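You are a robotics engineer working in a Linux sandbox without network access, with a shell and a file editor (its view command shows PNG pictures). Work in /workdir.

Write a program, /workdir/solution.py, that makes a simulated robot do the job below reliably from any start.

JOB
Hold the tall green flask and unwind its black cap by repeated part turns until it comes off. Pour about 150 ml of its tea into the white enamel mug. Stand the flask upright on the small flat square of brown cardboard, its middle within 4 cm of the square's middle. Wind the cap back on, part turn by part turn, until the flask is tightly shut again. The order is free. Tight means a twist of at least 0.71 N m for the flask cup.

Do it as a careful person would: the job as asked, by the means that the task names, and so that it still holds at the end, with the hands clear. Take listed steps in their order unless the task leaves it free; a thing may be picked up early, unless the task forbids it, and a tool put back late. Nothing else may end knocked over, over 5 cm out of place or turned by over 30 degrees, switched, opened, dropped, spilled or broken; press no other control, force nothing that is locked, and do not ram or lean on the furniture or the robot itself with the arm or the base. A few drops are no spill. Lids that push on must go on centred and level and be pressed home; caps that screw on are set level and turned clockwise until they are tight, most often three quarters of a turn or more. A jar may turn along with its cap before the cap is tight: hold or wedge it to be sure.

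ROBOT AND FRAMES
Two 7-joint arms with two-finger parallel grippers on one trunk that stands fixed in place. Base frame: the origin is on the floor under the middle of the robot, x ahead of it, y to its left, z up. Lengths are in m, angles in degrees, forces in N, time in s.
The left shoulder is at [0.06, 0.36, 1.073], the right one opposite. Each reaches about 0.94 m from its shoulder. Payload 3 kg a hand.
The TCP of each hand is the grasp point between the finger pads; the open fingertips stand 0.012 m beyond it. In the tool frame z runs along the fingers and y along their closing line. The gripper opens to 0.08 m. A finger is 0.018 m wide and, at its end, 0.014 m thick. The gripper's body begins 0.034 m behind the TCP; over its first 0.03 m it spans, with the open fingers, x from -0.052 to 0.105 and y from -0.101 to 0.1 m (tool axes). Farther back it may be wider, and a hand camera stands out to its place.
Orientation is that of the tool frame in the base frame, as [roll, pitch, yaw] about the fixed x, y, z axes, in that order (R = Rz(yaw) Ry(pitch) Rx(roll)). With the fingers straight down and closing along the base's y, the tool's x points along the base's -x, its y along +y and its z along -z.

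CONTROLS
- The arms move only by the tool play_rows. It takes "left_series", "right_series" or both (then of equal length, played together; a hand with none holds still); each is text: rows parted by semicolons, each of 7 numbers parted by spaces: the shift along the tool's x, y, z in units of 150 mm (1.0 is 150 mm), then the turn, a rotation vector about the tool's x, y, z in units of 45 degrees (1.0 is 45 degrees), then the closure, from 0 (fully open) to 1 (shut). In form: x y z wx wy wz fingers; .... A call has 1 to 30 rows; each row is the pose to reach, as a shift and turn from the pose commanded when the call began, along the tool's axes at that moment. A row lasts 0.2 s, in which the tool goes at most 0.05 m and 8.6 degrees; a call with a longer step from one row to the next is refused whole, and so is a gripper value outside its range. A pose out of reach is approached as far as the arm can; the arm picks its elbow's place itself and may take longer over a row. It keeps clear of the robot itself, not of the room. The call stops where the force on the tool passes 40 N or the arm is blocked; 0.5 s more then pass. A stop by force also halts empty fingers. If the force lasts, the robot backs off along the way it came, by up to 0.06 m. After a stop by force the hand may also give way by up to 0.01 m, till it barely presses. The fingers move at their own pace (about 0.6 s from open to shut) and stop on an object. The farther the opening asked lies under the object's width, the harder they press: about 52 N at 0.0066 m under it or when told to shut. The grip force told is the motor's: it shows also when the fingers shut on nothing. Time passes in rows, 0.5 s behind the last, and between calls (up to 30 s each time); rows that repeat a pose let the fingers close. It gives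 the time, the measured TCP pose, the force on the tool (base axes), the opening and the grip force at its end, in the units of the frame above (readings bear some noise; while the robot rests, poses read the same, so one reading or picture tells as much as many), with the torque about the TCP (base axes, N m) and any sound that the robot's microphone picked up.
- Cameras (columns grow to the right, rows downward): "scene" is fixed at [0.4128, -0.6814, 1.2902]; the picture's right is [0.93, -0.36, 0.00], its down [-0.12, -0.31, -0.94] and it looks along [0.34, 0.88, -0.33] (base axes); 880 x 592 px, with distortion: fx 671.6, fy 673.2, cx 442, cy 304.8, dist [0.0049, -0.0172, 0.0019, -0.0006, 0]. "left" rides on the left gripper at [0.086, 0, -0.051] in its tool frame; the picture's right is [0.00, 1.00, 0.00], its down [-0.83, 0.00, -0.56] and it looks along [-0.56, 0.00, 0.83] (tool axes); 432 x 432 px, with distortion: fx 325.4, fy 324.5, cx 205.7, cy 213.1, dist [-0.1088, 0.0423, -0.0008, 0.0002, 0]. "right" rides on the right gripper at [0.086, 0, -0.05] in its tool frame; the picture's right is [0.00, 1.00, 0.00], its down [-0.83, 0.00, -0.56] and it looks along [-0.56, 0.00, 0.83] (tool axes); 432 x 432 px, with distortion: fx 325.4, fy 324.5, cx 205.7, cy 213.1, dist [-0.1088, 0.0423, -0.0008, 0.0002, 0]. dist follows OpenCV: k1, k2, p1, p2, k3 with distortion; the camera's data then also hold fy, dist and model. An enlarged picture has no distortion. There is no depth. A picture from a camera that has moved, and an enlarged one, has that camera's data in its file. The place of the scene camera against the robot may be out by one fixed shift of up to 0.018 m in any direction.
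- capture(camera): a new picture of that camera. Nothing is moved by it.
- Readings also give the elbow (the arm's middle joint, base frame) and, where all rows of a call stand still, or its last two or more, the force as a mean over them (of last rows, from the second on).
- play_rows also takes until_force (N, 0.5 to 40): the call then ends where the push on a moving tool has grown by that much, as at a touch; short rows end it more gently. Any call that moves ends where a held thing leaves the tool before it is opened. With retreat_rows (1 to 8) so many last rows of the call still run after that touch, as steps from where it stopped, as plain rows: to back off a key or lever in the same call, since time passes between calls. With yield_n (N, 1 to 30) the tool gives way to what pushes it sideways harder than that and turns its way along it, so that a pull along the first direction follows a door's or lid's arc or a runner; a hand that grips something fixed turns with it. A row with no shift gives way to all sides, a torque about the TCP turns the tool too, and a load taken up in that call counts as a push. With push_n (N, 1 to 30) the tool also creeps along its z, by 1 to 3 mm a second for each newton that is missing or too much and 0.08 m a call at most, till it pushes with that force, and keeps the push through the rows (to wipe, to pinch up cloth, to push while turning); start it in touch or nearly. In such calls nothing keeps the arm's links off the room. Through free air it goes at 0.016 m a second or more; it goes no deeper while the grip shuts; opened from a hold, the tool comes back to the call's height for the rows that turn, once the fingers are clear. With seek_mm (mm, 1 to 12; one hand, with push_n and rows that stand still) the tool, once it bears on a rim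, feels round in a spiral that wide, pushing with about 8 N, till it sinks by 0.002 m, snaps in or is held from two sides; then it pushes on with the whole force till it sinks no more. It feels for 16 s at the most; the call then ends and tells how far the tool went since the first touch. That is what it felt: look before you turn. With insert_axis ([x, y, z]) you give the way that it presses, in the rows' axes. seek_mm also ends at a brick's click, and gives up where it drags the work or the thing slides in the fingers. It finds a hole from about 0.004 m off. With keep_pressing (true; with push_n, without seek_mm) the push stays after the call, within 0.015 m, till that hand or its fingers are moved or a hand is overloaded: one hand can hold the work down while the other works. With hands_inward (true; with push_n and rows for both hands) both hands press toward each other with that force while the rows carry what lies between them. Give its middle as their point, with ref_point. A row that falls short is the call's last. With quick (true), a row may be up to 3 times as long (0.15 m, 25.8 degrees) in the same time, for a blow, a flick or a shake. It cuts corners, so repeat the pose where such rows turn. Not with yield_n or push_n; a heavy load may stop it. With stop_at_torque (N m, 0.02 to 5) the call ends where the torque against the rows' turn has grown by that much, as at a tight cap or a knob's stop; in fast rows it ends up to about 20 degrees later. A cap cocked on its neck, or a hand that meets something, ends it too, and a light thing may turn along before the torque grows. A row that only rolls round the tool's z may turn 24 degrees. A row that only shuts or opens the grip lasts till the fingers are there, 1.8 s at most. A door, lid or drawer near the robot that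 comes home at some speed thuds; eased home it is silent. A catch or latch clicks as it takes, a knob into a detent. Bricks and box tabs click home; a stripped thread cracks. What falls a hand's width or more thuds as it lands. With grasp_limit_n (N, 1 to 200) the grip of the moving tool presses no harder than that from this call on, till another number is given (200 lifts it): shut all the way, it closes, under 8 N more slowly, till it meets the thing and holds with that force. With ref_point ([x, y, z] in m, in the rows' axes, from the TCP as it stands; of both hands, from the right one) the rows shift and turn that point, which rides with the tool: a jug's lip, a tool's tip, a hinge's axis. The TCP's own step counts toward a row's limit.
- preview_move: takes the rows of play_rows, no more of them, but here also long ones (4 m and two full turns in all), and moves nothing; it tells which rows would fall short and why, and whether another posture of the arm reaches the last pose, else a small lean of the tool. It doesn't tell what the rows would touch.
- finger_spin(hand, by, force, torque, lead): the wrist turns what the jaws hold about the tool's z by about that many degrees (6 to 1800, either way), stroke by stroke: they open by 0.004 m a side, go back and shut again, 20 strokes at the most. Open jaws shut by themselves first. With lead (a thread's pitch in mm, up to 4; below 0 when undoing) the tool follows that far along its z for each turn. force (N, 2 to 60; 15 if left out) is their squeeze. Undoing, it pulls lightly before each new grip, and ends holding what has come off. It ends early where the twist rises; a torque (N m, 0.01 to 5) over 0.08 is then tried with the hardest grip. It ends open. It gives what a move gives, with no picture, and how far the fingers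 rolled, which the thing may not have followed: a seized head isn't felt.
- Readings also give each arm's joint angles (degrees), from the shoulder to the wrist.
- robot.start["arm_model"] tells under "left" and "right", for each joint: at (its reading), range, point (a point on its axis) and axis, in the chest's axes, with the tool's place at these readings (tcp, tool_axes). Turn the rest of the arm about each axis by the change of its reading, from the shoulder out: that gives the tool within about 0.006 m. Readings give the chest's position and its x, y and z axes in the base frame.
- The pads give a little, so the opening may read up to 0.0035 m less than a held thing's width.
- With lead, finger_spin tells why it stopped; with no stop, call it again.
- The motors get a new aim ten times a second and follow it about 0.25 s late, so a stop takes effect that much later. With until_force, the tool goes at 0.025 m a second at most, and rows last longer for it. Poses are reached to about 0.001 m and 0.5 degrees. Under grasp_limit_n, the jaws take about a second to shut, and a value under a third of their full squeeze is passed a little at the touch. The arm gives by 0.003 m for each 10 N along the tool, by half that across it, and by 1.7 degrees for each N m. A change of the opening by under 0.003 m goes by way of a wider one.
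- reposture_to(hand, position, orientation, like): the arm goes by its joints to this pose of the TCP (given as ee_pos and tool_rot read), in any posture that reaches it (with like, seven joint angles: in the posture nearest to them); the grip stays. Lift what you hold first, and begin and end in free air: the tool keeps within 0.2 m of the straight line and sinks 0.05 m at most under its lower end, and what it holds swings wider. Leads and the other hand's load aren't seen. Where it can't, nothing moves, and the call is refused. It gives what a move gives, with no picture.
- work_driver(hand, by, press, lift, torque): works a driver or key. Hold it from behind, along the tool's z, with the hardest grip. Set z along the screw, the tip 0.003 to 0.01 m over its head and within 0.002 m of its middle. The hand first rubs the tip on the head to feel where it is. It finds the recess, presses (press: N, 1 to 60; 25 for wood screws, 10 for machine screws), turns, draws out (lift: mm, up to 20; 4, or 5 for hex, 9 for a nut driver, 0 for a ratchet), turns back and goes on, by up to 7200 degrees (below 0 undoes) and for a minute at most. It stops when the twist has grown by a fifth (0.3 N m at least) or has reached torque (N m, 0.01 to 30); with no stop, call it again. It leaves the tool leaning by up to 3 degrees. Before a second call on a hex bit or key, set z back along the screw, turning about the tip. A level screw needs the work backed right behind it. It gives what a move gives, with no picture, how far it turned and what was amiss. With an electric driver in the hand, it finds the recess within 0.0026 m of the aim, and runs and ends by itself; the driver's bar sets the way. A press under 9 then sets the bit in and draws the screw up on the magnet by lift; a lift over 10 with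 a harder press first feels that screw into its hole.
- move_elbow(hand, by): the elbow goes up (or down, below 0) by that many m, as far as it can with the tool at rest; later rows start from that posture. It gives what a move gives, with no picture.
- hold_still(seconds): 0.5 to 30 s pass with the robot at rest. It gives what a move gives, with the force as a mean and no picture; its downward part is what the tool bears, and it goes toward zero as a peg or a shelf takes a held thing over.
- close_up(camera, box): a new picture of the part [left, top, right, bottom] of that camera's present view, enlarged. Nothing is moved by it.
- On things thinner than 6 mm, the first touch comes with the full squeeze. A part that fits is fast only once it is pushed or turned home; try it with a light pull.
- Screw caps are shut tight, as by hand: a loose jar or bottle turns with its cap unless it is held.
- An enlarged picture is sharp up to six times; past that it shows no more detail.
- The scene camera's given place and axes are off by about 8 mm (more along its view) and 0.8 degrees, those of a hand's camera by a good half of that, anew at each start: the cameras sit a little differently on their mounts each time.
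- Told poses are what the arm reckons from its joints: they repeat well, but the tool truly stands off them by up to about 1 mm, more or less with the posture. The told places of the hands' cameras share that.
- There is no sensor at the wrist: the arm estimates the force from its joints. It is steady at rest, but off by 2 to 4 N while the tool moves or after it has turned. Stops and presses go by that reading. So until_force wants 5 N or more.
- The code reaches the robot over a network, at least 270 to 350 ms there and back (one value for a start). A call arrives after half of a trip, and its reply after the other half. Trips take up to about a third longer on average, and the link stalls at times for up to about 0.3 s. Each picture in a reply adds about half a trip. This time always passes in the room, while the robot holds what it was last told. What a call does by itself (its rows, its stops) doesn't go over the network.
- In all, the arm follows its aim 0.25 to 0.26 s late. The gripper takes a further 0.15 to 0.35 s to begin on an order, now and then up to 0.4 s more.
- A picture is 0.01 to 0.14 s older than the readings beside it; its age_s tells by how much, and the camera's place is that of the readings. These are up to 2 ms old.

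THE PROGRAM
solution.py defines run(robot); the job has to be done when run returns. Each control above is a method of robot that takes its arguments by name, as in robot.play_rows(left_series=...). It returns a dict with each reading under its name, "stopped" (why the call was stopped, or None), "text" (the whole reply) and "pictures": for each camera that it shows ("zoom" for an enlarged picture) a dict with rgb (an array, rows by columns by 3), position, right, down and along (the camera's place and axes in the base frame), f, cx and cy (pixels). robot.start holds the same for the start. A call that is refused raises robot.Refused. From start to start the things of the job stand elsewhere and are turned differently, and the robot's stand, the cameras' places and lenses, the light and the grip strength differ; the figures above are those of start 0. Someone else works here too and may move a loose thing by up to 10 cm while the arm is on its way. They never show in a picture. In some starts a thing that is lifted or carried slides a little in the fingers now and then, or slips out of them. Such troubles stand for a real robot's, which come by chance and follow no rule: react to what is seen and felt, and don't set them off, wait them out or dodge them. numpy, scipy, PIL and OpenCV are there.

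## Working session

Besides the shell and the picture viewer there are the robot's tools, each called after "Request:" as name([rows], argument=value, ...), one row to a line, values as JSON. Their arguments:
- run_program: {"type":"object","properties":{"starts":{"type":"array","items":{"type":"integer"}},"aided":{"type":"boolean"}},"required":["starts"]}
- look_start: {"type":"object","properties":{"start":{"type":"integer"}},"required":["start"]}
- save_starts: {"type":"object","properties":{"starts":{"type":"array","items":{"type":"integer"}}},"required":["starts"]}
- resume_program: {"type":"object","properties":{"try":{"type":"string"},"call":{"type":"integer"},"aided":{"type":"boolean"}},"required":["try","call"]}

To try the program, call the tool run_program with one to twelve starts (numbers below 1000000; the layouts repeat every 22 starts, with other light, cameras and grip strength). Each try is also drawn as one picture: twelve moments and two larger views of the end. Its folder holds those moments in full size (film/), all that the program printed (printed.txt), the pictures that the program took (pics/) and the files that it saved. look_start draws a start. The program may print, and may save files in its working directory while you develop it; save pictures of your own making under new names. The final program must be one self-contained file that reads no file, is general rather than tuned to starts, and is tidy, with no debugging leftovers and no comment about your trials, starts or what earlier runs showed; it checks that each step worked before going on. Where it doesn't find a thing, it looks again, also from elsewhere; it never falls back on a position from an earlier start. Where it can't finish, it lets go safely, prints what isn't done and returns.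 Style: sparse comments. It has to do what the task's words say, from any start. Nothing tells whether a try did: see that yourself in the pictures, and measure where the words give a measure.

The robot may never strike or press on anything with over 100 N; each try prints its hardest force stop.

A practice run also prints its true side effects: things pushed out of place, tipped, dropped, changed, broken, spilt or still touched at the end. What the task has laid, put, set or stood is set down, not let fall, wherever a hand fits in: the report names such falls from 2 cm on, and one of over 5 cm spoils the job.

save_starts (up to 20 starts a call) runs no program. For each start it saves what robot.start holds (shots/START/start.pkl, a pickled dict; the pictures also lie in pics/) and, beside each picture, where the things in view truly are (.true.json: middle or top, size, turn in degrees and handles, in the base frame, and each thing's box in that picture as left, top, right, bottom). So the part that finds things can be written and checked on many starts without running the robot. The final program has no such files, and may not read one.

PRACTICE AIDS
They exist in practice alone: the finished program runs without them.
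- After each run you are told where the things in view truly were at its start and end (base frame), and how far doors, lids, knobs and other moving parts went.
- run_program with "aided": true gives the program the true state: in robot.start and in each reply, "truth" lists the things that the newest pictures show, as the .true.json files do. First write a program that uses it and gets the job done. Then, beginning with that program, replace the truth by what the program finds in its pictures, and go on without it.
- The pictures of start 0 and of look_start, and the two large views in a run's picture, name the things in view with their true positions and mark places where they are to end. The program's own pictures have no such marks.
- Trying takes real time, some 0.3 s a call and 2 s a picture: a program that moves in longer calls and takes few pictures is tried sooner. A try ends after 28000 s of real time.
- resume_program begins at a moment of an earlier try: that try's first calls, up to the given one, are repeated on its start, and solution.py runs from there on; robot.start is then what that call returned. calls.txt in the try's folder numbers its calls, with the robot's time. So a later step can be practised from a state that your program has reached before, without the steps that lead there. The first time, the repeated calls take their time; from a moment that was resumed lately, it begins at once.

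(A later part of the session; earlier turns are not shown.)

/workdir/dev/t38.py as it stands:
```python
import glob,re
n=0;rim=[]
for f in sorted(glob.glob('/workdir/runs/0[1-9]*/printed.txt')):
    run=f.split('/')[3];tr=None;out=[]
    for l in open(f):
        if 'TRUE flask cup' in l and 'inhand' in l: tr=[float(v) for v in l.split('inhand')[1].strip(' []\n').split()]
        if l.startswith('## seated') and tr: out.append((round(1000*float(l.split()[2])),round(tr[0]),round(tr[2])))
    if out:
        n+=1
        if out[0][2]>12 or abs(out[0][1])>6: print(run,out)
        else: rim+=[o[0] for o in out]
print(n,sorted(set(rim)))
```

```bash
cd /workdir; sed -n 820,1210p solution.py; python3 dev/t38.py
```

```text
            self.move_flask((self.foot + 0.002 * UP, upright))
        for _ in range(3):
            right.follow([self.hand_pose(goal - 0.007 * UP, upright)], step=0.002, until_force=8)
            if not right.stopped or self.foot[2] < goal[2] + 0.005:
                break

    def present_flask(self):
        """Rest the flask on the bench, leaning as far as the left hand needs to reach its top."""
        if apart(self.foot, self.station) > 0.012:
            self.carry(self.station)
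        self.set_down(np.r_[self.foot[:2], self.station[2]])
        foot, upright = self.foot, side_axes(self.station)
        hinge = level(bearing(SHOULDERS["left"] - foot) + 90)
        for lean in range(0, 25, 2):
            place = foot + 0.0007 * lean * UP, turn(hinge, lean) @ upright
            if stretch("left", *self.cap_pose(CAP_CLEAR, 0, *place)) < MOST_STRETCH:
                break
        if lean:
            self.move_flask(place)
        if self.flask_has_slid():
            raise Slip("the flask slid in the fingers")
        return self.foot, self.right.axes

    # The cap

    @staticmethod
    def cap_pose(above, roll, foot, frame):
        """The left hand on the flask's axis, its camera turned away from the right hand."""
        return cap_grasp(foot + (CAP_MIDDLE + above) * frame[:, 0], frame, roll)

    def beside_neck(self, tcp, axes):
        """The same pose moved sideways off the neck, away from the right hand."""
        return within_reach(tcp + 0.09 * self.right.axes[:, 2], axes)

    def grip_cap(self, roll):
        """Take hold of the cap on the flask, coming from above unless the fingers are around it."""
        left, right = self.left, self.right
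        if norm(left.tcp - self.cap_pose(0, roll, self.foot, right.axes)[0]) > 0.045:
            self.secure_flask()
            place = self.present_flask()
            self.swing_left(*self.cap_pose(CAP_CLEAR, roll, *place))
            left.move(self.cap_pose(0.045, roll, *place))
            left.move(self.cap_pose(0, roll, *place), until_force=22)
        else:
            left.move(self.cap_pose(0.002, roll, self.foot, right.axes))
        left.grip(1, grasp_limit_n=200)
        if not left.holding:
            raise Setback("the fingers missed the cap")

    def swing_back(self, tcp, axes, closure=1):
        """Let go of the cap, roll back to this pose and grip it again."""
        left = self.left
        roll = Rotation.from_matrix(left.axes.T @ axes).as_rotvec(degrees=True)[2]
        sink = (tcp - left.tcp) @ left.axes[:, 2]
        left.play([[0, 0, 0, 0, 0, 0, 0], [0, 0, sink, 0, 0, 0, 0], *rolls(0, roll, 21, 0, shift=sink),
                   [0, 0, sink, 0, 0, roll, closure]], grasp_limit_n=200)

    def twist(self):
        """The torque between the two hands about the flask's axis."""
        return (self.left.reading("ft_torque") - self.right.reading("ft_torque")) @ self.right.axes[:, 0] / 2

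    def uncap(self):
        left, right = self.left, self.right
        self.secure_flask()
        if self.cap == TIGHT:
            self.choose_station()
            self.grip_cap(SWING)
            self.cap = LOOSE
            left.play(rolls(0, -12, 3, 1) + rolls(-12, -2 * SWING, 18, 1, LEAD))
        else:
            self.grip_cap(-SWING)
        for _ in range(12):
            if left.stopped:
                raise Setback("the cap jams")
            seat = left.tcp
            left.play([[0, 0, -0.005, 0, 0, 0, 1]] * 2)
            if (seat - left.tcp) @ left.axes[:, 2] > 0.0033:
                break
            left.play([[0, 0, 0.005, 0, 0, 0, 1], [0, 0, 0.005, 0, 0, 0, 0]]
                      + rolls(0, 2 * SWING, 20, 0, shift=0.005) + [[0, 0, 0.005, 0, 0, 2 * SWING, 1]]
                      + rolls(2 * SWING, 0, 20, 1, LEAD, shift=0.005))
        else:
            raise Setback("the cap does not come off")
        tcp, axes = (seat - right.tcp) @ right.axes, right.axes.T @ left.axes
        clear = seat + (CAP_CLEAR - LEAD) * right.axes[:, 0], left.axes
        if not left.follow([clear], until_force=15) and left.holding:
            left.follow([(seat, left.axes)], until_force=15)
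            raise Setback("the cap does not come clear of the neck")
        self.cap, self.slant = OFF, 0
        self.flask_has_slid()
        self.seat = tcp - self.foot_in_hand, axes
        if left.holding:
            left.follow([self.beside_neck(*clear)], step=0.02)

    def seat_cap(self):
        """Lower the cap over the neck, feeling for the way in if it meets the rim."""
        left = self.left
        self.secure_flask()
        foot, frame = self.present_flask()
        seat, axes, axis = foot + frame @ self.seat[0], frame @ self.seat[1], frame[:, 0]
        clear = seat + (CAP_CLEAR - LEAD) * axis, axes
        if self.slant:
            self.swing_left(*overhead(clear[0] + 0.1 * (axis - axes[:, 2]), axes))
        else:
            self.swing_left(*self.beside_neck(*clear))
        left.move(clear, step=0.02)
        left.move(clear)
        for width in (6, 10, 0):
            left.follow([(left.tcp - ((left.tcp - seat) @ axis + 0.003) * axis, axes)], step=0.004, until_force=8)
            if not left.holding:
                raise Slip("the cap slipped out")
            if (left.tcp - seat) @ axis < 0.036:
                break
            if not width:
                left.move(clear)
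                raise Setback("the cap does not go over the neck")
            left.play([[0, 0, 0, 0, 0, 0, 1]] * 5, push_n=6, seek_mm=width, insert_axis=(-axis @ axes).tolist())
        self.cap = LOOSE
        left.grip(0)
        if self.slant:
            self.rest_left()

    def tighten(self):
        """Run the cap down with a light grip, then turn it home in small steps, weighing the twist."""
        left = self.left
        self.grip_cap(-SWING)
        seat, axes = self.cap_pose(0.002, -SWING, self.foot, self.right.axes)
        axis = -axes[:, 2]
        for _ in range(10):
            left.play(rolls(0, 2 * SWING, 14, 1), push_n=5, stop_at_torque=0.4, grasp_limit_n=18)
            if left.stopped:
                break
            self.swing_back(seat, axes)
        else:
            raise Setback("the cap's thread does not take")
        self.swing_back(seat - 0.002 * axis, axes, 0)
        left.play([[0, 0, 0, 0, 0, 3, 0]] * 4)
        slack = self.twist()
        left.grip(1)
        for count in range(30):
            left.play([[0, 0, 0, 0, 0, 2, 1]] * 3)
            twist = self.twist() - slack
            if twist > 1.15 or (count > 8 and twist < 0.3):
                break
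        left.grip(0)
        if twist < 0.95:
            raise Setback("the cap is not tight")
        self.cap = TIGHT
        left.move((seat + (CAP_CLEAR - LEAD) * axis, left.axes))

    # A cap that has slipped out

    @staticmethod
    def resting_poses(place):
        """The ways in which the cap can rest here: on the bench, or cocked on the flask's neck."""
        if place[2] > BENCH_Z + 0.1:
            return [(place, turn(level(way), tilt) @ UP) for way in range(0, 360, 20) for tilt in (5, 15, 25, 35)]
        return ([(np.r_[place[:2], BENCH_Z + CAP_HEIGHT / 2], axis) for axis in (UP, -UP)]
                + [(np.r_[place[:2], BENCH_Z + CAP_RADIUS], axis) for axis in level(np.arange(0, 360, 6))])

    def find_cap(self):
        left = self.left
        neck = self.foot + (FLASK_HEIGHT + 0.02) * self.right.axes[:, 0]
        places = np.vstack([grid(self.station, 0.6, BENCH_Z + 0.035, 0.005).reshape(-1, 3),
                            grid(neck, 0.03, neck[2], 0.005).reshape(-1, 3)])
        places = places[abs(apart(places, SHOULDERS["left"]) - 0.7) < 0.22]
        for least, angle in product((0.7, 0.45), (0, -35, 40)):
            way = bearing(self.rim - left.first_pose[0]) + 35 + angle
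            self.swing_left(left.first_pose[0], turn(UP, way) @ left.first_pose[1])
            place = spot_cap(left.view(), places, least)
            if place is not None:
                first = left.close_up(place, 0.16)
                self.watch(place, bearing(first.eye - place) - 50)
                found = fit_cap([first, left.close_up(place, 0.16)], self.resting_poses(place), 0.35)
                if found is not None:
                    return found
                places = places[norm(places - place) > 0.04]
        raise Setback("the cap is not to be seen")

    def has_room(self, tcp, axes):
        """Whether the left hand reaches this pose clear of the bench, the flask, the mug and the right hand."""
        hover = tcp - 0.07 * axes[:, 2]
        if axes[2, 2] > -0.55 or not 50 < heading(axes) < 330:
            return False
        if max(stretch("left", spot, axes) for spot in (tcp, hover, tcp + 0.075 * UP)) > MOST_STRETCH:
            return False
        wrist = tcp - 0.21 * axes[:, 2]
        elbow = (wrist + SHOULDERS["left"]) / 2 + 0.1 * UP
        ways = [np.linspace(spot, overhead(spot, axes)[0], 4) for spot in (hover, tcp + 0.075 * UP)]
        own = np.vstack([hand_balls(spot, axes) for spot in np.vstack([tcp, *ways])]
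                        + [np.linspace([*wrist, 0.1], [*elbow, 0.07], 5)[1:]])
        flask = [[*self.foot + height * self.right.axes[:, 0], 0.045] for height in np.linspace(0.02, 0.215, 6)]
        others = np.vstack([hand_balls(self.right.tcp, self.right.axes), flask, [*self.rim - 0.04 * UP, 0.066]])
        gaps = norm(own[:, None, :3] - others[:, :3]) - own[:, None, 3] - others[:, 3]
        return gaps.min() > 0 and (own[:, 2] - own[:, 3]).min() > BENCH_Z + 0.008

    def plan_grasp(self, middle, axis):
        """The steepest grasp that has room, if possible one that leaves the open end free."""
        frame, grasps = frame_about(axis), []
        for roll, slant in product(range(0, 360, 10), range(-140, 141, 10)):
            tcp, axes = cap_grasp(middle, frame, roll, slant)
            if self.has_room(tcp, axes):
                cost = (abs(slant) > 90) + axes[2, 2] + 0.1 * (slant > 0) - 0.02 * (axes * self.left.axes).sum()
                grasps.append((cost, tcp, axes, slant))
        if not grasps:
            raise Setback("the cap lies out of reach")
        return min(grasps, key=lambda grasp: grasp[0])[1:]

    def fetch_cap(self):
        left = self.left
        self.rest_left()
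        view, neck = self.right.view(), self.foot + self.right.axes @ [SHOULDER_HEIGHT + 0.018, 0, -NECK_RADIUS]
        if sample(view.green, view.project([neck]))[0] < 0.1:
            self.cap = LOOSE
            return
        middle, axis = self.find_cap()
        aside = self.rim + 0.14 * level(bearing(self.pour_place(0)[0] - self.rim) + 35)
        if middle[2] < BENCH_Z + 0.1 and apart(aside, middle) > apart(self.foot, middle) + 0.02:
            self.secure_flask()
            self.carry(aside)
        tcp, axes, self.slant = self.plan_grasp(middle, axis)
        hover = tcp - 0.07 * axes[:, 2], axes
        self.swing_left(*overhead(*hover))
        left.move(hover)
        closer = fit_cap([left.view()], [pose for pose in self.resting_poses(middle) if pose[1] @ axis > 0.93], 0.37)
        if closer is not None:
            spin = turn(np.cross(axis, closer[1]), 57.3)
            tcp, axes = closer[0] + spin @ (tcp - middle), spin @ axes
        left.move((tcp - 0.065 * axes[:, 2], axes))
        left.follow([(tcp, axes)], until_force=15)
        if norm(left.tcp - tcp) < 0.006:
            left.grip(1, grasp_limit_n=200)
        if not left.holding:
            raise Setback("the fingers missed the cap")
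        short = (left.tcp - tcp) @ axes * [1, 0, 1]
        tcp, axes = cap_grasp([CAP_MIDDLE + LEAD, 0, 0], np.eye(3), 160 if self.slant > 0 else -25, self.slant)
        self.seat = tcp + axes @ short, axes
        self.raise_left()

    def lay_cap(self):
        """Set the cap on bare wood near the left arm: on its side if it is held by its open end."""
        left = self.left
        self.failures[self.lay_cap] += 1
        places = bare_places(self.overview, self.station)
        places = sorted(places[apart(places, self.foot) > 0.15], key=lambda p: apart(p, SHOULDERS["left"]))
        lying = [(level(way) - np.tan(np.radians(dip)) * UP, CAP_RADIUS + 0.0003 * dip)
                 for dip in (0, 10, 20) for way in range(0, 360, 30)]
        rests = lying if abs(self.slant) > 40 else [(UP, CAP_HEIGHT / 2)]
        poses = (cap_grasp(place + height * UP, frame_about(unit(axis)), roll, self.slant)
                 for place, (axis, height), roll in product(places, rests, range(0, 360, 90)))
        tcp, axes = next((pose for pose in poses if self.has_room(*pose)), (None, None))
        if tcp is None:
            raise Setback("there is no room to put the cap down")
        self.swing_left(*overhead(tcp, axes))
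        left.move((tcp + 0.1 * UP, axes), (tcp + 0.05 * UP, axes))
        left.follow([(tcp - 0.007 * UP, axes)], step=0.003, until_force=7)
        left.grip(0)
        self.raise_left()

    # Pouring

    def pour_place(self, angle):
        """The flask tipped by this angle: as low as it clears the mug and the bench."""
        pivot = self.rim
        for _ in range(4):
            upright = side_axes(pivot)
            pivot = self.rim * [1, 1, 0] - 0.115 * upright[:, 1]
        frame = upright @ turn(UP, angle)
        underside = [(x, BODY_RADIUS, 0) for x in np.linspace(0, 0.197, 20)]
        underside += [(x, NECK_RADIUS, 0) for x in np.linspace(0.2, FLASK_HEIGHT, 7)]
        hand = [(x, y, z) for x in (-0.022, 0, 0.022) for y, z in ((0.066, 0), (0.07, -0.034), (0.103, -0.034))]
        foot = pivot - 0.15 * frame[:, 0]
        hull = foot + np.vstack([underside, hand - self.foot_in_hand]) @ frame.T
        floor = BENCH_Z + np.interp(apart(hull, self.rim), [0.052, 0.075], [RIM_HEIGHT + 0.016, CARRY])
        return foot + (floor - hull[:, 2]).max() * UP, frame

    def tip(self, angle):
        if angle or self.tipped:
            angles = np.linspace(self.tipped, angle, int(abs(angle - self.tipped) / 7) + 2)[1:]
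            self.tipped = angle
            self.move_flask(*map(self.pour_place, angles))

    def sees_mug(self, side):
        """Aim the left camera at the mug, following it if it has moved; tells whether it is in sight."""
        for _ in range(3):
            self.watch(self.rim - 0.02 * UP, bearing(self.pour_place(0)[1][:, 2]) + side)
            view = self.left.close_up(self.rim, 0.08)
            rim = spot_mug([view], self.rim, 0.03)
            rim = None if rim is None else fit_rim(view, rim, 0.002)
            if rim is not None:
                self.rim = rim
                return True
            rim = spot_mug([self.left.view()], self.rim, 0.15)
            if rim is None:
                break
            self.rim = rim
        return False

    def approach_mug(self):
        self.sees_mug(25)
        for side in (25, 25, 0, 60, 25):
            self.carry(self.pour_place(0)[0])
            if self.sees_mug(side) and apart(self.foot, self.pour_place(0)[0]) < 0.005:
                return
        raise Setback("the mug is not to be seen")

    def gauge(self):
        view = self.left.close_up(self.rim - 0.01 * UP, 0.065)
        rim = fit_rim(view, self.rim)
        if rim is None or apart(rim, self.rim) > 0.004:
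            raise Setback("the mug is not where it was")
        volume = tea_volume(view, rim)
        if volume is None or volume < self.poured - 25:
            raise Setback("the tea's level is not to be seen")
        gain, self.poured = max(volume - self.poured, 0), volume
        return gain

    def pour(self):
        self.secure_flask()
        self.approach_mug()
        try:
            self.tip(self.pour_angle)
            if self.flask_has_slid():
                raise Slip("the flask slid in the fingers")
            gain = self.gauge()
            while self.tipped < 100 and self.poured + 0.4 * min(gain, 15) < TEA_ML - 11:
                wanted = np.clip(0.4 * (TEA_ML - self.poured), 5, 30)
                self.pour_angle = self.tipped
                self.tip(self.tipped + np.clip((wanted - 0.7 * gain) / 15, -1, 1.2 if self.poured else 2))
                gain = self.gauge()
        finally:
            self.tip(0)
        self.gauge()
        print(f"The mug holds about {self.poured:.0f} ml.")
        if not self.filled:
            raise Setback("too little tea is in the mug")

    # Putting the flask away

    def stand(self):
        right = self.right
        self.watch(self.card, bearing(side_axes(self.card)[:, 2]) + 40)
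        self.refresh(self.left.view())
        self.secure_flask()
        if apart(self.foot, self.card) > 0.012:
            self.carry(self.card)
        self.release_flask()
        right.move((right.tcp - 0.06 * right.axes[:, 2] + 0.04 * UP, right.axes))
        views = [right.view(), self.left.view()]
        gone = card_is_gone(views, self.card)
        found, card = fit_flask(views[0], self.flask), spot_card(views, self.card, 0.2, 0.2 if gone else 0.55)
        if card is not None:
            self.card, gone = card, False
        if gone or found is None or apart(found[0], self.card) > 0.025:
            raise Setback("the flask does not stand on the cardboard")
        self.stood = True

    def withdraw(self):
        """Leave the flask standing on the bench, with both hands clear of it."""
        for retreat in (self.raise_left, self.release_flask):
            self.attempt(retreat)

    def attempt(self, step):
        try:
            step()
            return True
        except (Setback, self.robot.Refused) as setback:
            print(f"{step.__name__}: {setback}")
            self.failures[step] += getattr(setback, "tries", 1)
            self.grip_in_doubt = True
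            return False


def run(robot):
    job = Job(robot)
    for _ in range(50):
        step = job.next_step()
        if step is None:
            break
        if not job.attempt(step):
            job.attempt(job.rest_left)
    job.withdraw()
    for done, part in ((job.filled, "the tea is not poured"), (job.cap == TIGHT, "the flask is not tightly shut"),
                       (job.stood, "the flask is not on the cardboard")):
        if not done:
            print(f"Not done: {part}.")
020_start4 [(53, 17, 3), (2, 18, 3)]
020_start8 [(0, 18, 7)]
028_start3 [(-2, 16, 7)]
028_start6 [(48, 1, 14), (-2, 0, 14)]
028_start9 [(49, -15, 9), (-1, -14, 8)]
029_start10 [(1, 16, 7)]
029_start18 [(48, -15, 10), (-3, -15, 10)]
029_start9 [(51, 17, 9), (1, 17, 8)]
031_start250013 [(21, 1, 28)]
031_start712345 [(16, 0, 24)]
042_start4015 [(74, 2, 27), (50, 3, 28), (21, 4, 27)]
045_start6024 [(26, -1, 35), (25, 0, 35)]
120 [-2, -1, 0, 1, 3, 4, 5, 30, 48, 49, 50, 51, 54]
```

```bash
cd /workdir; grep -H "## seated 0.0[23]" runs/0*/printed.txt | cut -c1-100; f=$(grep -l "## seated 0.0\(30\|29\)" runs/0*/printed.txt); for g in $f; do echo $g; grep -n -B12 -A12 "## seated 0.0\(30\|29\)" $g | cut -c1-170; done
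```

```text
runs/012_start17/printed.txt:## seated 0.0295
runs/031_start250013/printed.txt:## seated 0.021
runs/042_start4015/printed.txt:## seated 0.0214
runs/045_start6024/printed.txt:## seated 0.026
runs/045_start6024/printed.txt:## seated 0.025
runs/012_start17/printed.txt
184-      TRUE vacuum flask [0.657, -0.112, 0.932] 160.0 8 inhand [-40.2   1.    8. ]
185-      TRUE flask cup [0.753, 0.092, 1.147] -170.0 39 inhand [ 1.9  0.3 12.6]
186-75 play_ro  L t115.2 [0.6404,-0.0967,1.1373] [175.8,4.4,96.6] F[-0.2,0.0,-0.5] T[0.17,0.01,0.07] gap 0.0733 47 q[29,33,14,64,-8,78,-42] | R F[1.8,-0.1,-3.8] T[-0.19,0
187-      TRUE vacuum flask [0.656, -0.111, 0.931] 160.0 8 inhand [-41.1  -0.2   7.2]
188-      TRUE flask cup [0.642, -0.095, 1.125] -72.0 6 inhand [ 2.4  0.9 12.2]
189-76 capture {'camera': 'left'}
190-      TRUE flask cup [0.641, -0.096, 1.125] -72.0 6 inhand [ 1.6 -0.2 12.2]
191-77 play_ro {'until_force': 8} L t119.1 [0.6433,-0.1011,1.1002] [176.0,4.8,96.6] F[1.3,1.4,1.1] T[-0.37,0.25,0.01] gap 0.0733 47 q[28,34,14,69,-8,72,-41] | R F[2.9,1.4
192-      STOPPED stopped in row 12 (left hand): the force on the tool changed by as much as was asked; the commanded pose now lies on the row's line, as far along as the
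193-      TEXT stopped in row 12 (left hand): the force on the tool changed by as much as was asked; the commanded pose now lies on the row's line, as far along as the to
194-      TRUE vacuum flask [0.657, -0.112, 0.93] 160.0 8 inhand [-40.5   0.7   7.4]
195-      TRUE flask cup [0.644, -0.1, 1.088] -72.0 6 inhand [ 2.  -0.  12.1]
196:## seated 0.0295
197-78 play_ro {'push_n': 6,'seek_mm': 5} L t136.6 [0.6402,-0.0993,1.0993] [176.2,5.4,96.2] F[0.9,-4.2,8.0] T[-0.57,0.21,0.09] gap 0.0733 47 q[28,32,15,71,-7,71,-42] | R 
198-      TEXT the left tool went since the first touch: [-0.0032, 0.0021, -0.0008]
199-      TRUE vacuum flask [0.656, -0.109, 0.93] 160.0 8 inhand [-40.3   0.6   6.4]
200-      TRUE flask cup [0.641, -0.098, 1.087] -73.0 7 inhand [ 2.4  0.1 12.2]
201-79 play_ro {'until_force': 8} L t138.1 [0.6408,-0.098,1.0996] [176.1,5.1,96.2] F[-1.2,-2.3,0.8] T[0.04,-0.02,0.0] gap 0.0733 47 q[28,32,15,71,-7,71,-42] | R F[2.4,0.9
202-      STOPPED stopped in row 3 (left hand): the force on the tool changed by as much as was asked; the commanded pose now lies on the row's line, as far along as the 
203-      TEXT stopped in row 3 (left hand): the force on the tool changed by as much as was asked; the commanded pose now lies on the row's line, as far along as the too
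204-      TRUE vacuum flask [0.656, -0.108, 0.93] 160.0 8 inhand [-40.1   0.1   6.8]
205-      TRUE flask cup [0.642, -0.097, 1.087] -73.0 7 inhand [ 2.   0.4 12.5]
206-Traceback (most recent call last):
207-  File "solution.py", line 758, in run
208-    try: _run(Logged(robot))
```

```bash
cd /workdir; python3 - <<'E'
import random
random.seed(1223)
s=[22*random.randrange(400,45000)+k for k in range(22)]
random.shuffle(s)
print(s[:11],s[11:],[v%22 for v in s])
E
md5sum solution.py; grep -nE "open\(|imwrite|pickle|truth|note\(|DEBUG" solution.py
```

```text
[608691, 875959, 748486, 131471, 374515, 255475, 302074, 144536, 364284, 336043, 835981] [292561, 952906, 46901, 682538, 463172, 640817, 308478, 706380, 810075, 946088, 53032] [17, 7, 2, 21, 9, 11, 14, 18, 8, 15, 3, 5, 20, 19, 10, 6, 1, 16, 4, 13, 0, 12]
a5e6479f12455e704b0852628a05e9f6  solution.py
```

Request:
run_program(starts=[608691,875959,748486,131471,374515,255475,302074,144536,364284,336043,835981])

```text
start 608691: the program ran to its end; ended at 228 s after 141 calls; force stops 0; side effects: none; picture: runs/046_start608691/film.png
truly, at the start (base frame, m): vacuum flask middle [0.661, -0.12, 0.926], turned 168.0 degrees; enamel mug middle [0.813, -0.135, 0.841], turned 0.0 degrees; cardboard scrap middle [0.87, 0.007, 0.802], turned 171.0 degrees; flask cup middle [0.661, -0.12, 1.032], turned 168.0 degrees
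truly, at the end (base frame, m): vacuum flask middle [0.866, 0.006, 0.93], turned 152.0 degrees; enamel mug middle [0.813, -0.135, 0.841], turned 0.0 degrees; cardboard scrap middle [0.87, 0.007, 0.802], turned 171.0 degrees; flask cup middle [0.866, 0.006, 1.036], turned -160.0 degrees; lot card middle [0.86, -0.2, 0.8], turned -90.0 degrees; grey tongue panel middle [0.699, -0.24, 0.801], its own corners [[0.77, -0.266, 0.801], [0.77, -0.214, 0.801], [0.641, -0.206, 0.801], [0.641, -0.274, 0.801]], 100% lying open; rubber stamp middle [0.98, -0.245, 0.839], turned -90.0 degrees; grey tongue panel middle [0.7, -0.335, 0.801], its own corners [[0.772, -0.354, 0.801], [0.767, -0.302, 0.801], [0.638, -0.308, 0.801], [0.645, -0.375, 0.801]], 100% lying open; open plastic bag middle [0.777, 0.167, 0.824]; kitchen scale tare button middle [0.674, 0.325, 0.819], slid to -0.0 (shut 0.0, open 0.002); kitchen scale middle [0.76, 0.38, 0.809], turned -90.0 degrees; clipboard middle [1.07, -0.04, 0.809], turned 0.0 degrees; ink pad middle [0.96, -0.36, 0.808], turned 0.0 degrees; grey tongue panel middle [0.7, -0.43, 0.801], its own corners [[0.774, -0.441, 0.801], [0.763, -0.39, 0.801], [0.635, -0.41, 0.801], [0.649, -0.475, 0.801]], 100% lying open; marker pen middle [1.0, 0.2, 0.809], turned 80.0 degrees; green tray middle [1.04, 0.39, 0.835], turned 0.0 degrees
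truly, parts that move: right top drawer slides from 0 (shut) to 330 (open) mm: 0 at the start, 0 to 0 on the way, 0 at the end; middle top drawer slides from 0 (shut) to 330 (open) mm: 0 at the start, 0 to 0 on the way, 0 at the end; kitchen scale tare button slides from 0 (shut) to 2 (open) mm: -0 at the start, -0 to -0 on the way, -0 at the end
The mug holds about 140 ml.

start 875959: the program ran to its end; ended at 191 s after 127 calls; force stops 0; side effects: none; picture: runs/046_start875959/film.png
truly, at the start (base frame, m): vacuum flask middle [0.735, -0.023, 0.926], turned 74.0 degrees; enamel mug middle [0.763, -0.135, 0.841], turned 0.0 degrees; cardboard scrap middle [0.612, -0.034, 0.802], turned 88.0 degrees; flask cup middle [0.735, -0.023, 1.032], turned 73.0 degrees; open plastic bag middle [0.727, 0.167, 0.824]; kitchen scale tare button middle [0.624, 0.325, 0.819], slid to -0.0 (shut 0.0, open 0.002); kitchen scale middle [0.71, 0.38, 0.809], turned -90.0 degrees
truly, at the end (base frame, m): vacuum flask middle [0.615, -0.037, 0.93], turned 69.0 degrees; enamel mug middle [0.763, -0.135, 0.841], turned 0.0 degrees; cardboard scrap middle [0.614, -0.037, 0.802], turned 88.0 degrees; flask cup middle [0.615, -0.037, 1.036], turned 107.0 degrees; grey tongue panel middle [0.649, -0.24, 0.801], its own corners [[0.72, -0.266, 0.801], [0.72, -0.214, 0.801], [0.591, -0.206, 0.801], [0.591, -0.274, 0.801]], 100% lying open; grey tongue panel middle [0.65, -0.335, 0.801], its own corners [[0.722, -0.354, 0.801], [0.717, -0.302, 0.801], [0.588, -0.308, 0.801], [0.595, -0.375, 0.801]], 100% lying open; lot card middle [0.81, -0.2, 0.8], turned -90.0 degrees; grey tongue panel middle [0.65, -0.43, 0.801], its own corners [[0.724,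 -0.441, 0.801], [0.713, -0.39, 0.801], [0.585, -0.41, 0.801], [0.599, -0.475, 0.801]], 100% lying open; kitchen scale tare button middle [0.624, 0.325, 0.819], slid to -0.0 (shut 0.0, open 0.002); open plastic bag middle [0.727, 0.167, 0.824]; rubber stamp middle [0.93, -0.245, 0.839], turned -90.0 degrees; middle top drawer middle [0.734, 0.04, 0.664], slid to 0.0 (shut 0.0, open 0.33); right top drawer middle [0.735, -0.38, 0.664], slid to 0.0 (shut 0.0, open 0.33)
truly, parts that move: kitchen scale tare button slides from 0 (shut) to 2 (open) mm: -0 at the start, -0 to -0 on the way, -0 at the end; middle top drawer slides from 0 (shut) to 330 (open) mm: 0 at the start, 0 to 0 on the way, 0 at the end; right top drawer slides from 0 (shut) to 330 (open) mm: 0 at the start, 0 to 0 on the way, 0 at the end
The mug holds about 157 ml.

start 748486: the program ran to its end; ended at 222 s after 136 calls; force stops 0; side effects: none; picture: runs/046_start748486/film.png
truly, at the start (base frame, m): vacuum flask middle [0.837, -0.026, 0.926], turned -177.0 degrees; enamel mug middle [0.813, -0.135, 0.841], turned 0.0 degrees; cardboard scrap middle [0.665, -0.103, 0.802], turned 130.0 degrees; flask cup middle [0.837, -0.026, 1.032], turned -177.0 degrees; kitchen scale tare button middle [0.674, 0.325, 0.819], slid to -0.0 (shut 0.0, open 0.002); open plastic bag middle [0.777, 0.167, 0.824]
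truly, at the end (base frame, m): vacuum flask middle [0.662, -0.103, 0.93], turned -174.0 degrees; enamel mug middle [0.813, -0.135, 0.841], turned 0.0 degrees; cardboard scrap middle [0.669, -0.104, 0.802], turned 129.0 degrees; flask cup middle [0.662, -0.103, 1.036], turned -127.0 degrees; grey tongue panel middle [0.699, -0.24, 0.801], its own corners [[0.77, -0.266, 0.801], [0.77, -0.214, 0.801], [0.641, -0.206, 0.801], [0.641, -0.274, 0.801]], 100% lying open; grey tongue panel middle [0.7, -0.335, 0.801], its own corners [[0.772, -0.354, 0.801], [0.767, -0.302, 0.801], [0.638, -0.308, 0.801], [0.645, -0.375, 0.801]], 100% lying open; lot card middle [0.86, -0.2, 0.8], turned -90.0 degrees; kitchen scale tare button middle [0.674, 0.325, 0.819], slid to -0.0 (shut 0.0, open 0.002); open plastic bag middle [0.777, 0.167, 0.824]; right top drawer middle [0.785, -0.38, 0.664], slid to 0.0 (shut 0.0, open 0.33); rubber stamp middle [0.98, -0.245, 0.839], turned -90.0 degrees; ink pad middle [0.96, -0.36, 0.808], turned 0.0 degrees
truly, parts that move: kitchen scale tare button slides from 0 (shut) to 2 (open) mm: -0 at the start, -0 to -0 on the way, -0 at the end; middle top drawer slides from 0 (shut) to 330 (open) mm: 0 at the start, 0 to 0 on the way, 0 at the end; right top drawer slides from 0 (shut) to 330 (open) mm: 0 at the start, 0 to 0 on the way, 0 at the end
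The mug holds about 152 ml.

start 131471: the program ran to its end; ended at 197 s after 135 calls; force stops 0; side effects: none; picture: runs/046_start131471/film.png
truly, at the start (base frame, m): vacuum flask middle [0.742, -0.028, 0.926], turned 179.0 degrees; enamel mug middle [0.813, -0.185, 0.841], turned 0.0 degrees; cardboard scrap middle [0.646, -0.115, 0.802], turned -9.0 degrees; flask cup middle [0.742, -0.028, 1.032], turned 179.0 degrees; grey tongue panel middle [0.699, -0.29, 0.801], its own corners [[0.77, -0.316, 0.801], [0.77, -0.264, 0.801], [0.641, -0.256, 0.801], [0.641, -0.324, 0.801]], 100% lying open; grey tongue panel middle [0.7, -0.385, 0.801], its own corners [[0.772, -0.404, 0.801], [0.767, -0.352, 0.801], [0.638, -0.358, 0.801], [0.645, -0.425, 0.801]], 100% lying open; grey tongue panel middle [0.7, -0.48, 0.801], its own corners [[0.774, -0.491, 0.801], [0.763, -0.44, 0.801], [0.635, -0.46, 0.801], [0.649, -0.525, 0.801]], 100% lying open; kitchen scale tare button middle [0.674, 0.275, 0.819], slid to -0.0 (shut 0.0, open 0.002)
truly, at the end (base frame, m): vacuum flask middle [0.644, -0.116, 0.93], turned -174.0 degrees; enamel mug middle [0.813, -0.185, 0.841], turned 0.0 degrees; cardboard scrap middle [0.65, -0.117, 0.802], turned -9.0 degrees; flask cup middle [0.644, -0.116, 1.036], turned -133.0 degrees; grey tongue panel middle [0.699, -0.29, 0.801], its own corners [[0.77, -0.316, 0.801], [0.77, -0.264, 0.801], [0.641, -0.256, 0.801], [0.641, -0.324, 0.801]], 100% lying open; grey tongue panel middle [0.7, -0.385, 0.801], its own corners [[0.772, -0.404, 0.801], [0.767, -0.352, 0.801], [0.638, -0.358, 0.801], [0.645, -0.425, 0.801]], 100% lying open; lot card middle [0.86, -0.25, 0.8], turned -90.0 degrees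; kitchen scale tare button middle [0.674, 0.275, 0.819], slid to -0.0 (shut 0.0, open 0.002); open plastic bag middle [0.777, 0.117, 0.824]; right top drawer middle [0.785, -0.43, 0.664], slid to 0.0 (shut 0.0, open 0.33); kitchen scale middle [0.76, 0.33, 0.809], turned -90.0 degrees
truly, parts that move: kitchen scale tare button slides from 0 (shut) to 2 (open) mm: -0 at the start, -0 to -0 on the way, -0 at the end; middle top drawer slides from 0 (shut) to 330 (open) mm: 0 at the start, 0 to 0 on the way, 0 at the end; right top drawer slides from 0 (shut) to 330 (open) mm: 0 at the start, 0 to 0 on the way, 0 at the end
The mug holds about 159 ml.

start 374515: the program ran to its end; ended at 242 s after 155 calls; force stops 0; side effects: none; picture: runs/046_start374515/film.png
truly, at the start (base frame, m): vacuum flask middle [0.623, -0.123, 0.926], turned 151.0 degrees; enamel mug middle [0.763, -0.135, 0.841], turned 0.0 degrees; cardboard scrap middle [0.649, 0.0, 0.802], turned 103.0 degrees; flask cup middle [0.623, -0.123, 1.032], turned 151.0 degrees; grey tongue panel middle [0.65, -0.335, 0.801], its own corners [[0.722, -0.354, 0.801], [0.717, -0.302, 0.801], [0.588, -0.308, 0.801], [0.595, -0.375, 0.801]], 100% lying open; grey tongue panel middle [0.65, -0.43, 0.801], its own corners [[0.724, -0.441, 0.801], [0.713, -0.39, 0.801], [0.585, -0.41, 0.801], [0.599, -0.475, 0.801]], 100% lying open
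truly, at the end (base frame, m): vacuum flask middle [0.643, 0.001, 0.93], turned 169.0 degrees; enamel mug middle [0.763, -0.135, 0.841], turned 0.0 degrees; cardboard scrap middle [0.651, 0.002, 0.802], turned 103.0 degrees; flask cup middle [0.643, 0.001, 1.036], turned -147.0 degrees; grey tongue panel middle [0.649, -0.24, 0.801], its own corners [[0.72, -0.266, 0.801], [0.72, -0.214, 0.801], [0.591, -0.206, 0.801], [0.591, -0.274, 0.801]], 100% lying open; grey tongue panel middle [0.65, -0.335, 0.801], its own corners [[0.722, -0.354, 0.801], [0.717, -0.302, 0.801], [0.588, -0.308, 0.801], [0.595, -0.375, 0.801]], 100% lying open; lot card middle [0.81, -0.2, 0.8], turned -90.0 degrees; grey tongue panel middle [0.65, -0.43, 0.801], its own corners [[0.724, -0.441, 0.801], [0.713, -0.39, 0.801], [0.585, -0.41, 0.801], [0.599, -0.475, 0.801]], 100% lying open; kitchen scale tare button middle [0.624, 0.325, 0.819], slid to -0.0 (shut 0.0, open 0.002); open plastic bag middle [0.727, 0.167, 0.824]; middle top drawer middle [0.734, 0.04, 0.664], slid to 0.0 (shut 0.0, open 0.33); rubber stamp middle [0.93, -0.245, 0.839], turned -90.0 degrees; kitchen scale middle [0.71, 0.38, 0.809], turned -90.0 degrees; right top drawer middle [0.735, -0.38, 0.664], slid to 0.0 (shut 0.0, open 0.33); ink pad middle [0.91, -0.36, 0.808], turned 0.0 degrees
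truly, parts that move: right top drawer slides from 0 (shut) to 330 (open) mm: 0 at the start, 0 to 0 on the way, 0 at the end; middle top drawer slides from 0 (shut) to 330 (open) mm: 0 at the start, 0 to 0 on the way, 0 at the end; kitchen scale tare button slides from 0 (shut) to 2 (open) mm: -0 at the start, -0 to -0 on the way, -0 at the end
pour: the flask slid in the fingers
pour: the flask slid in the fingers
The mug holds about 154 ml.

start 255475: the program ran to its end; ended at 245 s after 151 calls; force stops 0; side effects: none; picture: runs/046_start255475/film.png
truly, at the start (base frame, m): vacuum flask middle [0.557, -0.5, 0.926], turned 99.0 degrees; enamel mug middle [0.48, -0.599, 0.841], turned -45.0 degrees; cardboard scrap middle [0.448, -0.393, 0.802], turned 156.0 degrees; flask cup middle [0.557, -0.5, 1.032], turned 99.0 degrees
truly, at the end (base frame, m): vacuum flask middle [0.447, -0.395, 0.93], turned 134.0 degrees; enamel mug middle [0.48, -0.599, 0.841], turned -45.0 degrees; cardboard scrap middle [0.45, -0.392, 0.802], turned 155.0 degrees; flask cup middle [0.447, -0.395, 1.036], turned -179.0 degrees; grey tongue panel middle [0.325, -0.593, 0.801], its own corners [[0.357, -0.662, 0.801], [0.393, -0.625, 0.801], [0.307, -0.528, 0.801], [0.26, -0.576, 0.801]], 100% lying open; grey tongue panel middle [0.258, -0.661, 0.801], its own corners [[0.296, -0.725, 0.801], [0.329, -0.685, 0.801], [0.233, -0.598, 0.801], [0.191, -0.65, 0.801]], 100% lying open; lot card middle [0.467, -0.679, 0.8], turned -135.0 degrees; grey tongue panel middle [0.191, -0.728, 0.801], its own corners [[0.236, -0.788, 0.801], [0.264, -0.745, 0.801], [0.16, -0.668, 0.801], [0.123, -0.724, 0.801]], 100% lying open; rubber stamp middle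 [0.52, -0.795, 0.839], turned -135.0 degrees; open plastic bag middle [0.667, -0.36, 0.824]; middle top drawer middle [0.583, -0.455, 0.664], slid to 0.0 (shut 0.0, open 0.33); ink pad middle [0.424, -0.863, 0.808], turned -45.0 degrees; right top drawer middle [0.287, -0.753, 0.664], slid to 0.0 (shut 0.0, open 0.33)
truly, parts that move: middle top drawer slides from 0 (shut) to 330 (open) mm: 0 at the start, 0 to 0 on the way, 0 at the end; kitchen scale tare button slides from 0 (shut) to 2 (open) mm: -0 at the start, -0 to -0 on the way, -0 at the end; right top drawer slides from 0 (shut) to 330 (open) mm: 0 at the start, 0 to 0 on the way, 0 at the end
The mug holds about 145 ml.

start 302074: the program ran to its end; ended at 205 s after 133 calls; force stops 0; side effects: none; picture: runs/046_start302074/film.png
truly, at the start (base frame, m): vacuum flask middle [0.777, -0.134, 0.926], turned 77.0 degrees; enamel mug middle [0.763, -0.235, 0.841], turned 0.0 degrees; cardboard scrap middle [0.628, -0.139, 0.802], turned -139.0 degrees; flask cup middle [0.777, -0.134, 1.032], turned 76.0 degrees
truly, at the end (base frame, m): vacuum flask middle [0.625, -0.146, 0.93], turned 82.0 degrees; enamel mug middle [0.763, -0.235, 0.841], turned 0.0 degrees; cardboard scrap middle [0.635, -0.144, 0.802], turned -140.0 degrees; flask cup middle [0.625, -0.146, 1.036], turned 128.0 degrees; grey tongue panel middle [0.649, -0.34, 0.801], its own corners [[0.72, -0.366, 0.801], [0.72, -0.314, 0.801], [0.591, -0.306, 0.801], [0.591, -0.374, 0.801]], 100% lying open; grey tongue panel middle [0.65, -0.435, 0.801], its own corners [[0.722, -0.454, 0.801], [0.717, -0.402, 0.801], [0.588, -0.408, 0.801], [0.595, -0.475, 0.801]], 100% lying open; lot card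 middle [0.81, -0.3, 0.8], turned -90.0 degrees; grey tongue panel middle [0.65, -0.53, 0.801], its own corners [[0.724, -0.541, 0.801], [0.713, -0.49, 0.801], [0.585, -0.51, 0.801], [0.599, -0.575, 0.801]], 100% lying open; kitchen scale tare button middle [0.624, 0.225, 0.819], slid to -0.0 (shut 0.0, open 0.002); open plastic bag middle [0.727, 0.067, 0.824]; kitchen scale middle [0.71, 0.28, 0.809], turned -90.0 degrees; rubber stamp middle [0.93, -0.345, 0.839], turned -90.0 degrees; middle top drawer middle [0.734, -0.06, 0.664], slid to 0.0 (shut 0.0, open 0.33); right top drawer middle [0.735, -0.48, 0.664], slid to 0.0 (shut 0.0, open 0.33)
truly, parts that move: middle top drawer slides from 0 (shut) to 330 (open) mm: 0 at the start, 0 to 0 on the way, 0 at the end; right top drawer slides from 0 (shut) to 330 (open) mm: 0 at the start, 0 to 0 on the way, 0 at the end; kitchen scale tare button slides from 0 (shut) to 2 (open) mm: -0 at the start, -0 to -0 on the way, -0 at the end
The mug holds about 150 ml.

start 144536: the program ran to its end; ended at 235 s after 154 calls; force stops 0; side effects: none; picture: runs/046_start144536/film.png
truly, at the start (base frame, m): vacuum flask middle [0.646, -0.049, 0.926], turned -2.0 degrees; enamel mug middle [0.763, -0.185, 0.841], turned 0.0 degrees; cardboard scrap middle [0.604, -0.191, 0.802], turned -99.0 degrees; flask cup middle [0.646, -0.049, 1.032], turned -2.0 degrees; kitchen scale tare button middle [0.624, 0.275, 0.819], slid to -0.0 (shut 0.0, open 0.002); open plastic bag middle [0.727, 0.117, 0.824]; kitchen scale middle [0.71, 0.33, 0.809], turned -90.0 degrees
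truly, at the end (base frame, m): vacuum flask middle [0.598, -0.191, 0.93], turned -8.0 degrees; enamel mug middle [0.763, -0.185, 0.841], turned 0.0 degrees; cardboard scrap middle [0.605, -0.19, 0.802], turned -99.0 degrees; flask cup middle [0.598, -0.191, 1.036], turned 31.0 degrees; grey tongue panel middle [0.649, -0.29, 0.801], its own corners [[0.72, -0.316, 0.801], [0.72, -0.264, 0.801], [0.591, -0.256, 0.801], [0.591, -0.324, 0.801]], 100% lying open; grey tongue panel middle [0.65, -0.385, 0.801], its own corners [[0.722, -0.404, 0.801], [0.717, -0.352, 0.801], [0.588, -0.358, 0.801], [0.595, -0.425, 0.801]], 100% lying open; grey tongue panel middle [0.65, -0.48, 0.801], its own corners [[0.724, -0.491, 0.801], [0.713, -0.44, 0.801], [0.585, -0.46, 0.801], [0.599, -0.525, 0.801]], 100% lying open; lot card middle [0.81, -0.25, 0.8], turned -90.0 degrees; open plastic bag middle [0.727, 0.117, 0.824]; kitchen scale tare button middle [0.624, 0.275, 0.819], slid to -0.0 (shut 0.0, open 0.002); right top drawer middle [0.735, -0.43, 0.664], slid to 0.0 (shut 0.0, open 0.33)
truly, parts that move: kitchen scale tare button slides from 0 (shut) to 2 (open) mm: -0 at the start, -0 to -0 on the way, -0 at the end; middle top drawer slides from 0 (shut) to 330 (open) mm: 0 at the start, 0 to 0 on the way, 0 at the end; right top drawer slides from 0 (shut) to 330 (open) mm: 0 at the start, 0 to 0 on the way, 0 at the end
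uncap: the cap does not come clear of the neck
The mug holds about 157 ml.

start 364284: the program ran to its end; ended at 210 s after 133 calls; force stops 0; side effects: none; picture: runs/046_start364284/film.png
truly, at the start (base frame, m): vacuum flask middle [0.774, -0.071, 0.926], turned -76.0 degrees; enamel mug middle [0.763, -0.185, 0.841], turned 0.0 degrees; cardboard scrap middle [0.608, -0.143, 0.802], turned 23.0 degrees; flask cup middle [0.774, -0.071, 1.032], turned -76.0 degrees; open plastic bag middle [0.727, 0.117, 0.824]; kitchen scale tare button middle [0.624, 0.275, 0.819], slid to -0.0 (shut 0.0, open 0.002)
truly, at the end (base frame, m): vacuum flask middle [0.606, -0.144, 0.93], turned -71.0 degrees; enamel mug middle [0.763, -0.185, 0.841], turned 0.0 degrees; cardboard scrap middle [0.61, -0.143, 0.802], turned 24.0 degrees; flask cup middle [0.606, -0.144, 1.036], turned -25.0 degrees; grey tongue panel middle [0.649, -0.29, 0.801], its own corners [[0.72, -0.316, 0.801], [0.72, -0.264, 0.801], [0.591, -0.256, 0.801], [0.591, -0.324, 0.801]], 100% lying open; grey tongue panel middle [0.65, -0.385, 0.801], its own corners [[0.722, -0.404, 0.801], [0.717, -0.352, 0.801], [0.588, -0.358, 0.801], [0.595, -0.425, 0.801]], 100% lying open; grey tongue panel middle [0.65, -0.48, 0.801], its own corners [[0.724, -0.491, 0.801], [0.713, -0.44, 0.801], [0.585, -0.46, 0.801], [0.599, -0.525, 0.801]], 100% lying open; lot card middle [0.81, -0.25, 0.8], turned -90.0 degrees; kitchen scale tare button middle [0.624, 0.275, 0.819], slid to -0.0 (shut 0.0, open 0.002); open plastic bag middle [0.727, 0.117, 0.824]; right top drawer middle [0.735, -0.43, 0.664], slid to 0.0 (shut 0.0, open 0.33)
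truly, parts that move: kitchen scale tare button slides from 0 (shut) to 2 (open) mm: -0 at the start, -0 to -0 on the way, -0 at the end; middle top drawer slides from 0 (shut) to 330 (open) mm: 0 at the start, 0 to 0 on the way, 0 at the end; right top drawer slides from 0 (shut) to 330 (open) mm: 0 at the start, 0 to 0 on the way, 0 at the end
The mug holds about 150 ml.

start 336043: the program ran to its end; ended at 243 s after 144 calls; force stops 0; side effects: none; picture: runs/046_start336043/film.png
truly, at the start (base frame, m): vacuum flask middle [0.765, -0.033, 0.926], turned 17.0 degrees; enamel mug middle [0.763, -0.185, 0.841], turned 0.0 degrees; cardboard scrap middle [0.645, -0.177, 0.802], turned 85.0 degrees; flask cup middle [0.765, -0.033, 1.032], turned 17.0 degrees; kitchen scale tare button middle [0.624, 0.275, 0.819], slid to -0.0 (shut 0.0, open 0.002); open plastic bag middle [0.727, 0.117, 0.824]
truly, at the end (base frame, m): vacuum flask middle [0.64, -0.18, 0.93], turned 11.0 degrees; enamel mug middle [0.763, -0.185, 0.841], turned 0.0 degrees; cardboard scrap middle [0.647, -0.178, 0.802], turned 85.0 degrees; flask cup middle [0.64, -0.18, 1.036], turned 55.0 degrees; grey tongue panel middle [0.649, -0.29, 0.801], its own corners [[0.72, -0.316, 0.801], [0.72, -0.264, 0.801], [0.591, -0.256, 0.801], [0.591, -0.324, 0.801]], 100% lying open; grey tongue panel middle [0.65, -0.385, 0.801], its own corners [[0.722, -0.404, 0.801], [0.717, -0.352, 0.801], [0.588, -0.358, 0.801], [0.595, -0.425, 0.801]], 100% lying open; lot card middle [0.81, -0.25, 0.8], turned -90.0 degrees; open plastic bag middle [0.727, 0.117, 0.824]; kitchen scale tare button middle [0.624, 0.275, 0.819], slid to -0.0 (shut 0.0, open 0.002);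 rubber stamp middle [0.93, -0.295, 0.839], turned -90.0 degrees; ink pad middle [0.91, -0.41, 0.808], turned 0.0 degrees; kitchen scale middle [0.71, 0.33, 0.809], turned -90.0 degrees
truly, parts that move: kitchen scale tare button slides from 0 (shut) to 2 (open) mm: -0 at the start, -0 to -0 on the way, -0 at the end; middle top drawer slides from 0 (shut) to 330 (open) mm: 0 at the start, 0 to 0 on the way, 0 at the end
The mug holds about 150 ml.

start 835981: the program ran to its end; ended at 215 s after 136 calls; force stops 0; side effects: none; picture: runs/046_start835981/film.png
truly, at the start (base frame, m): vacuum flask middle [0.854, 0.015, 0.926], turned -96.0 degrees; enamel mug middle [0.863, -0.135, 0.841], turned 0.0 degrees; cardboard scrap middle [0.695, -0.079, 0.802], turned 151.0 degrees; flask cup middle [0.854, 0.015, 1.032], turned -96.0 degrees; kitchen scale tare button middle [0.724, 0.325, 0.819], slid to -0.0 (shut 0.0, open 0.002)
truly, at the end (base frame, m): vacuum flask middle [0.693, -0.079, 0.93], turned -96.0 degrees; enamel mug middle [0.863, -0.135, 0.841], turned 0.0 degrees; cardboard scrap middle [0.7, -0.082, 0.802], turned 151.0 degrees; flask cup middle [0.693, -0.079, 1.036], turned -46.0 degrees; grey tongue panel middle [0.749, -0.24, 0.801], its own corners [[0.82, -0.266, 0.801], [0.82, -0.214, 0.801], [0.691, -0.206, 0.801], [0.691, -0.274, 0.801]], 100% lying open; grey tongue panel middle [0.75, -0.335, 0.801], its own corners [[0.822, -0.354, 0.801], [0.817, -0.302, 0.801], [0.688, -0.308, 0.801], [0.695, -0.375, 0.801]], 100% lying open; lot card middle [0.91, -0.2, 0.8], turned -90.0 degrees; kitchen scale tare button middle [0.724, 0.325, 0.819], slid to -0.0 (shut 0.0, open 0.002); open plastic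 bag middle [0.827, 0.167, 0.824]; right top drawer middle [0.835, -0.38, 0.664], slid to 0.0 (shut 0.0, open 0.33)
truly, parts that move: kitchen scale tare button slides from 0 (shut) to 2 (open) mm: -0 at the start, -0 to -0 on the way, -0 at the end; middle top drawer slides from 0 (shut) to 330 (open) mm: 0 at the start, 0 to 0 on the way, 0 at the end; right top drawer slides from 0 (shut) to 330 (open) mm: 0 at the start, 0 to 0 on the way, 0 at the end
The mug holds about 150 ml.
```

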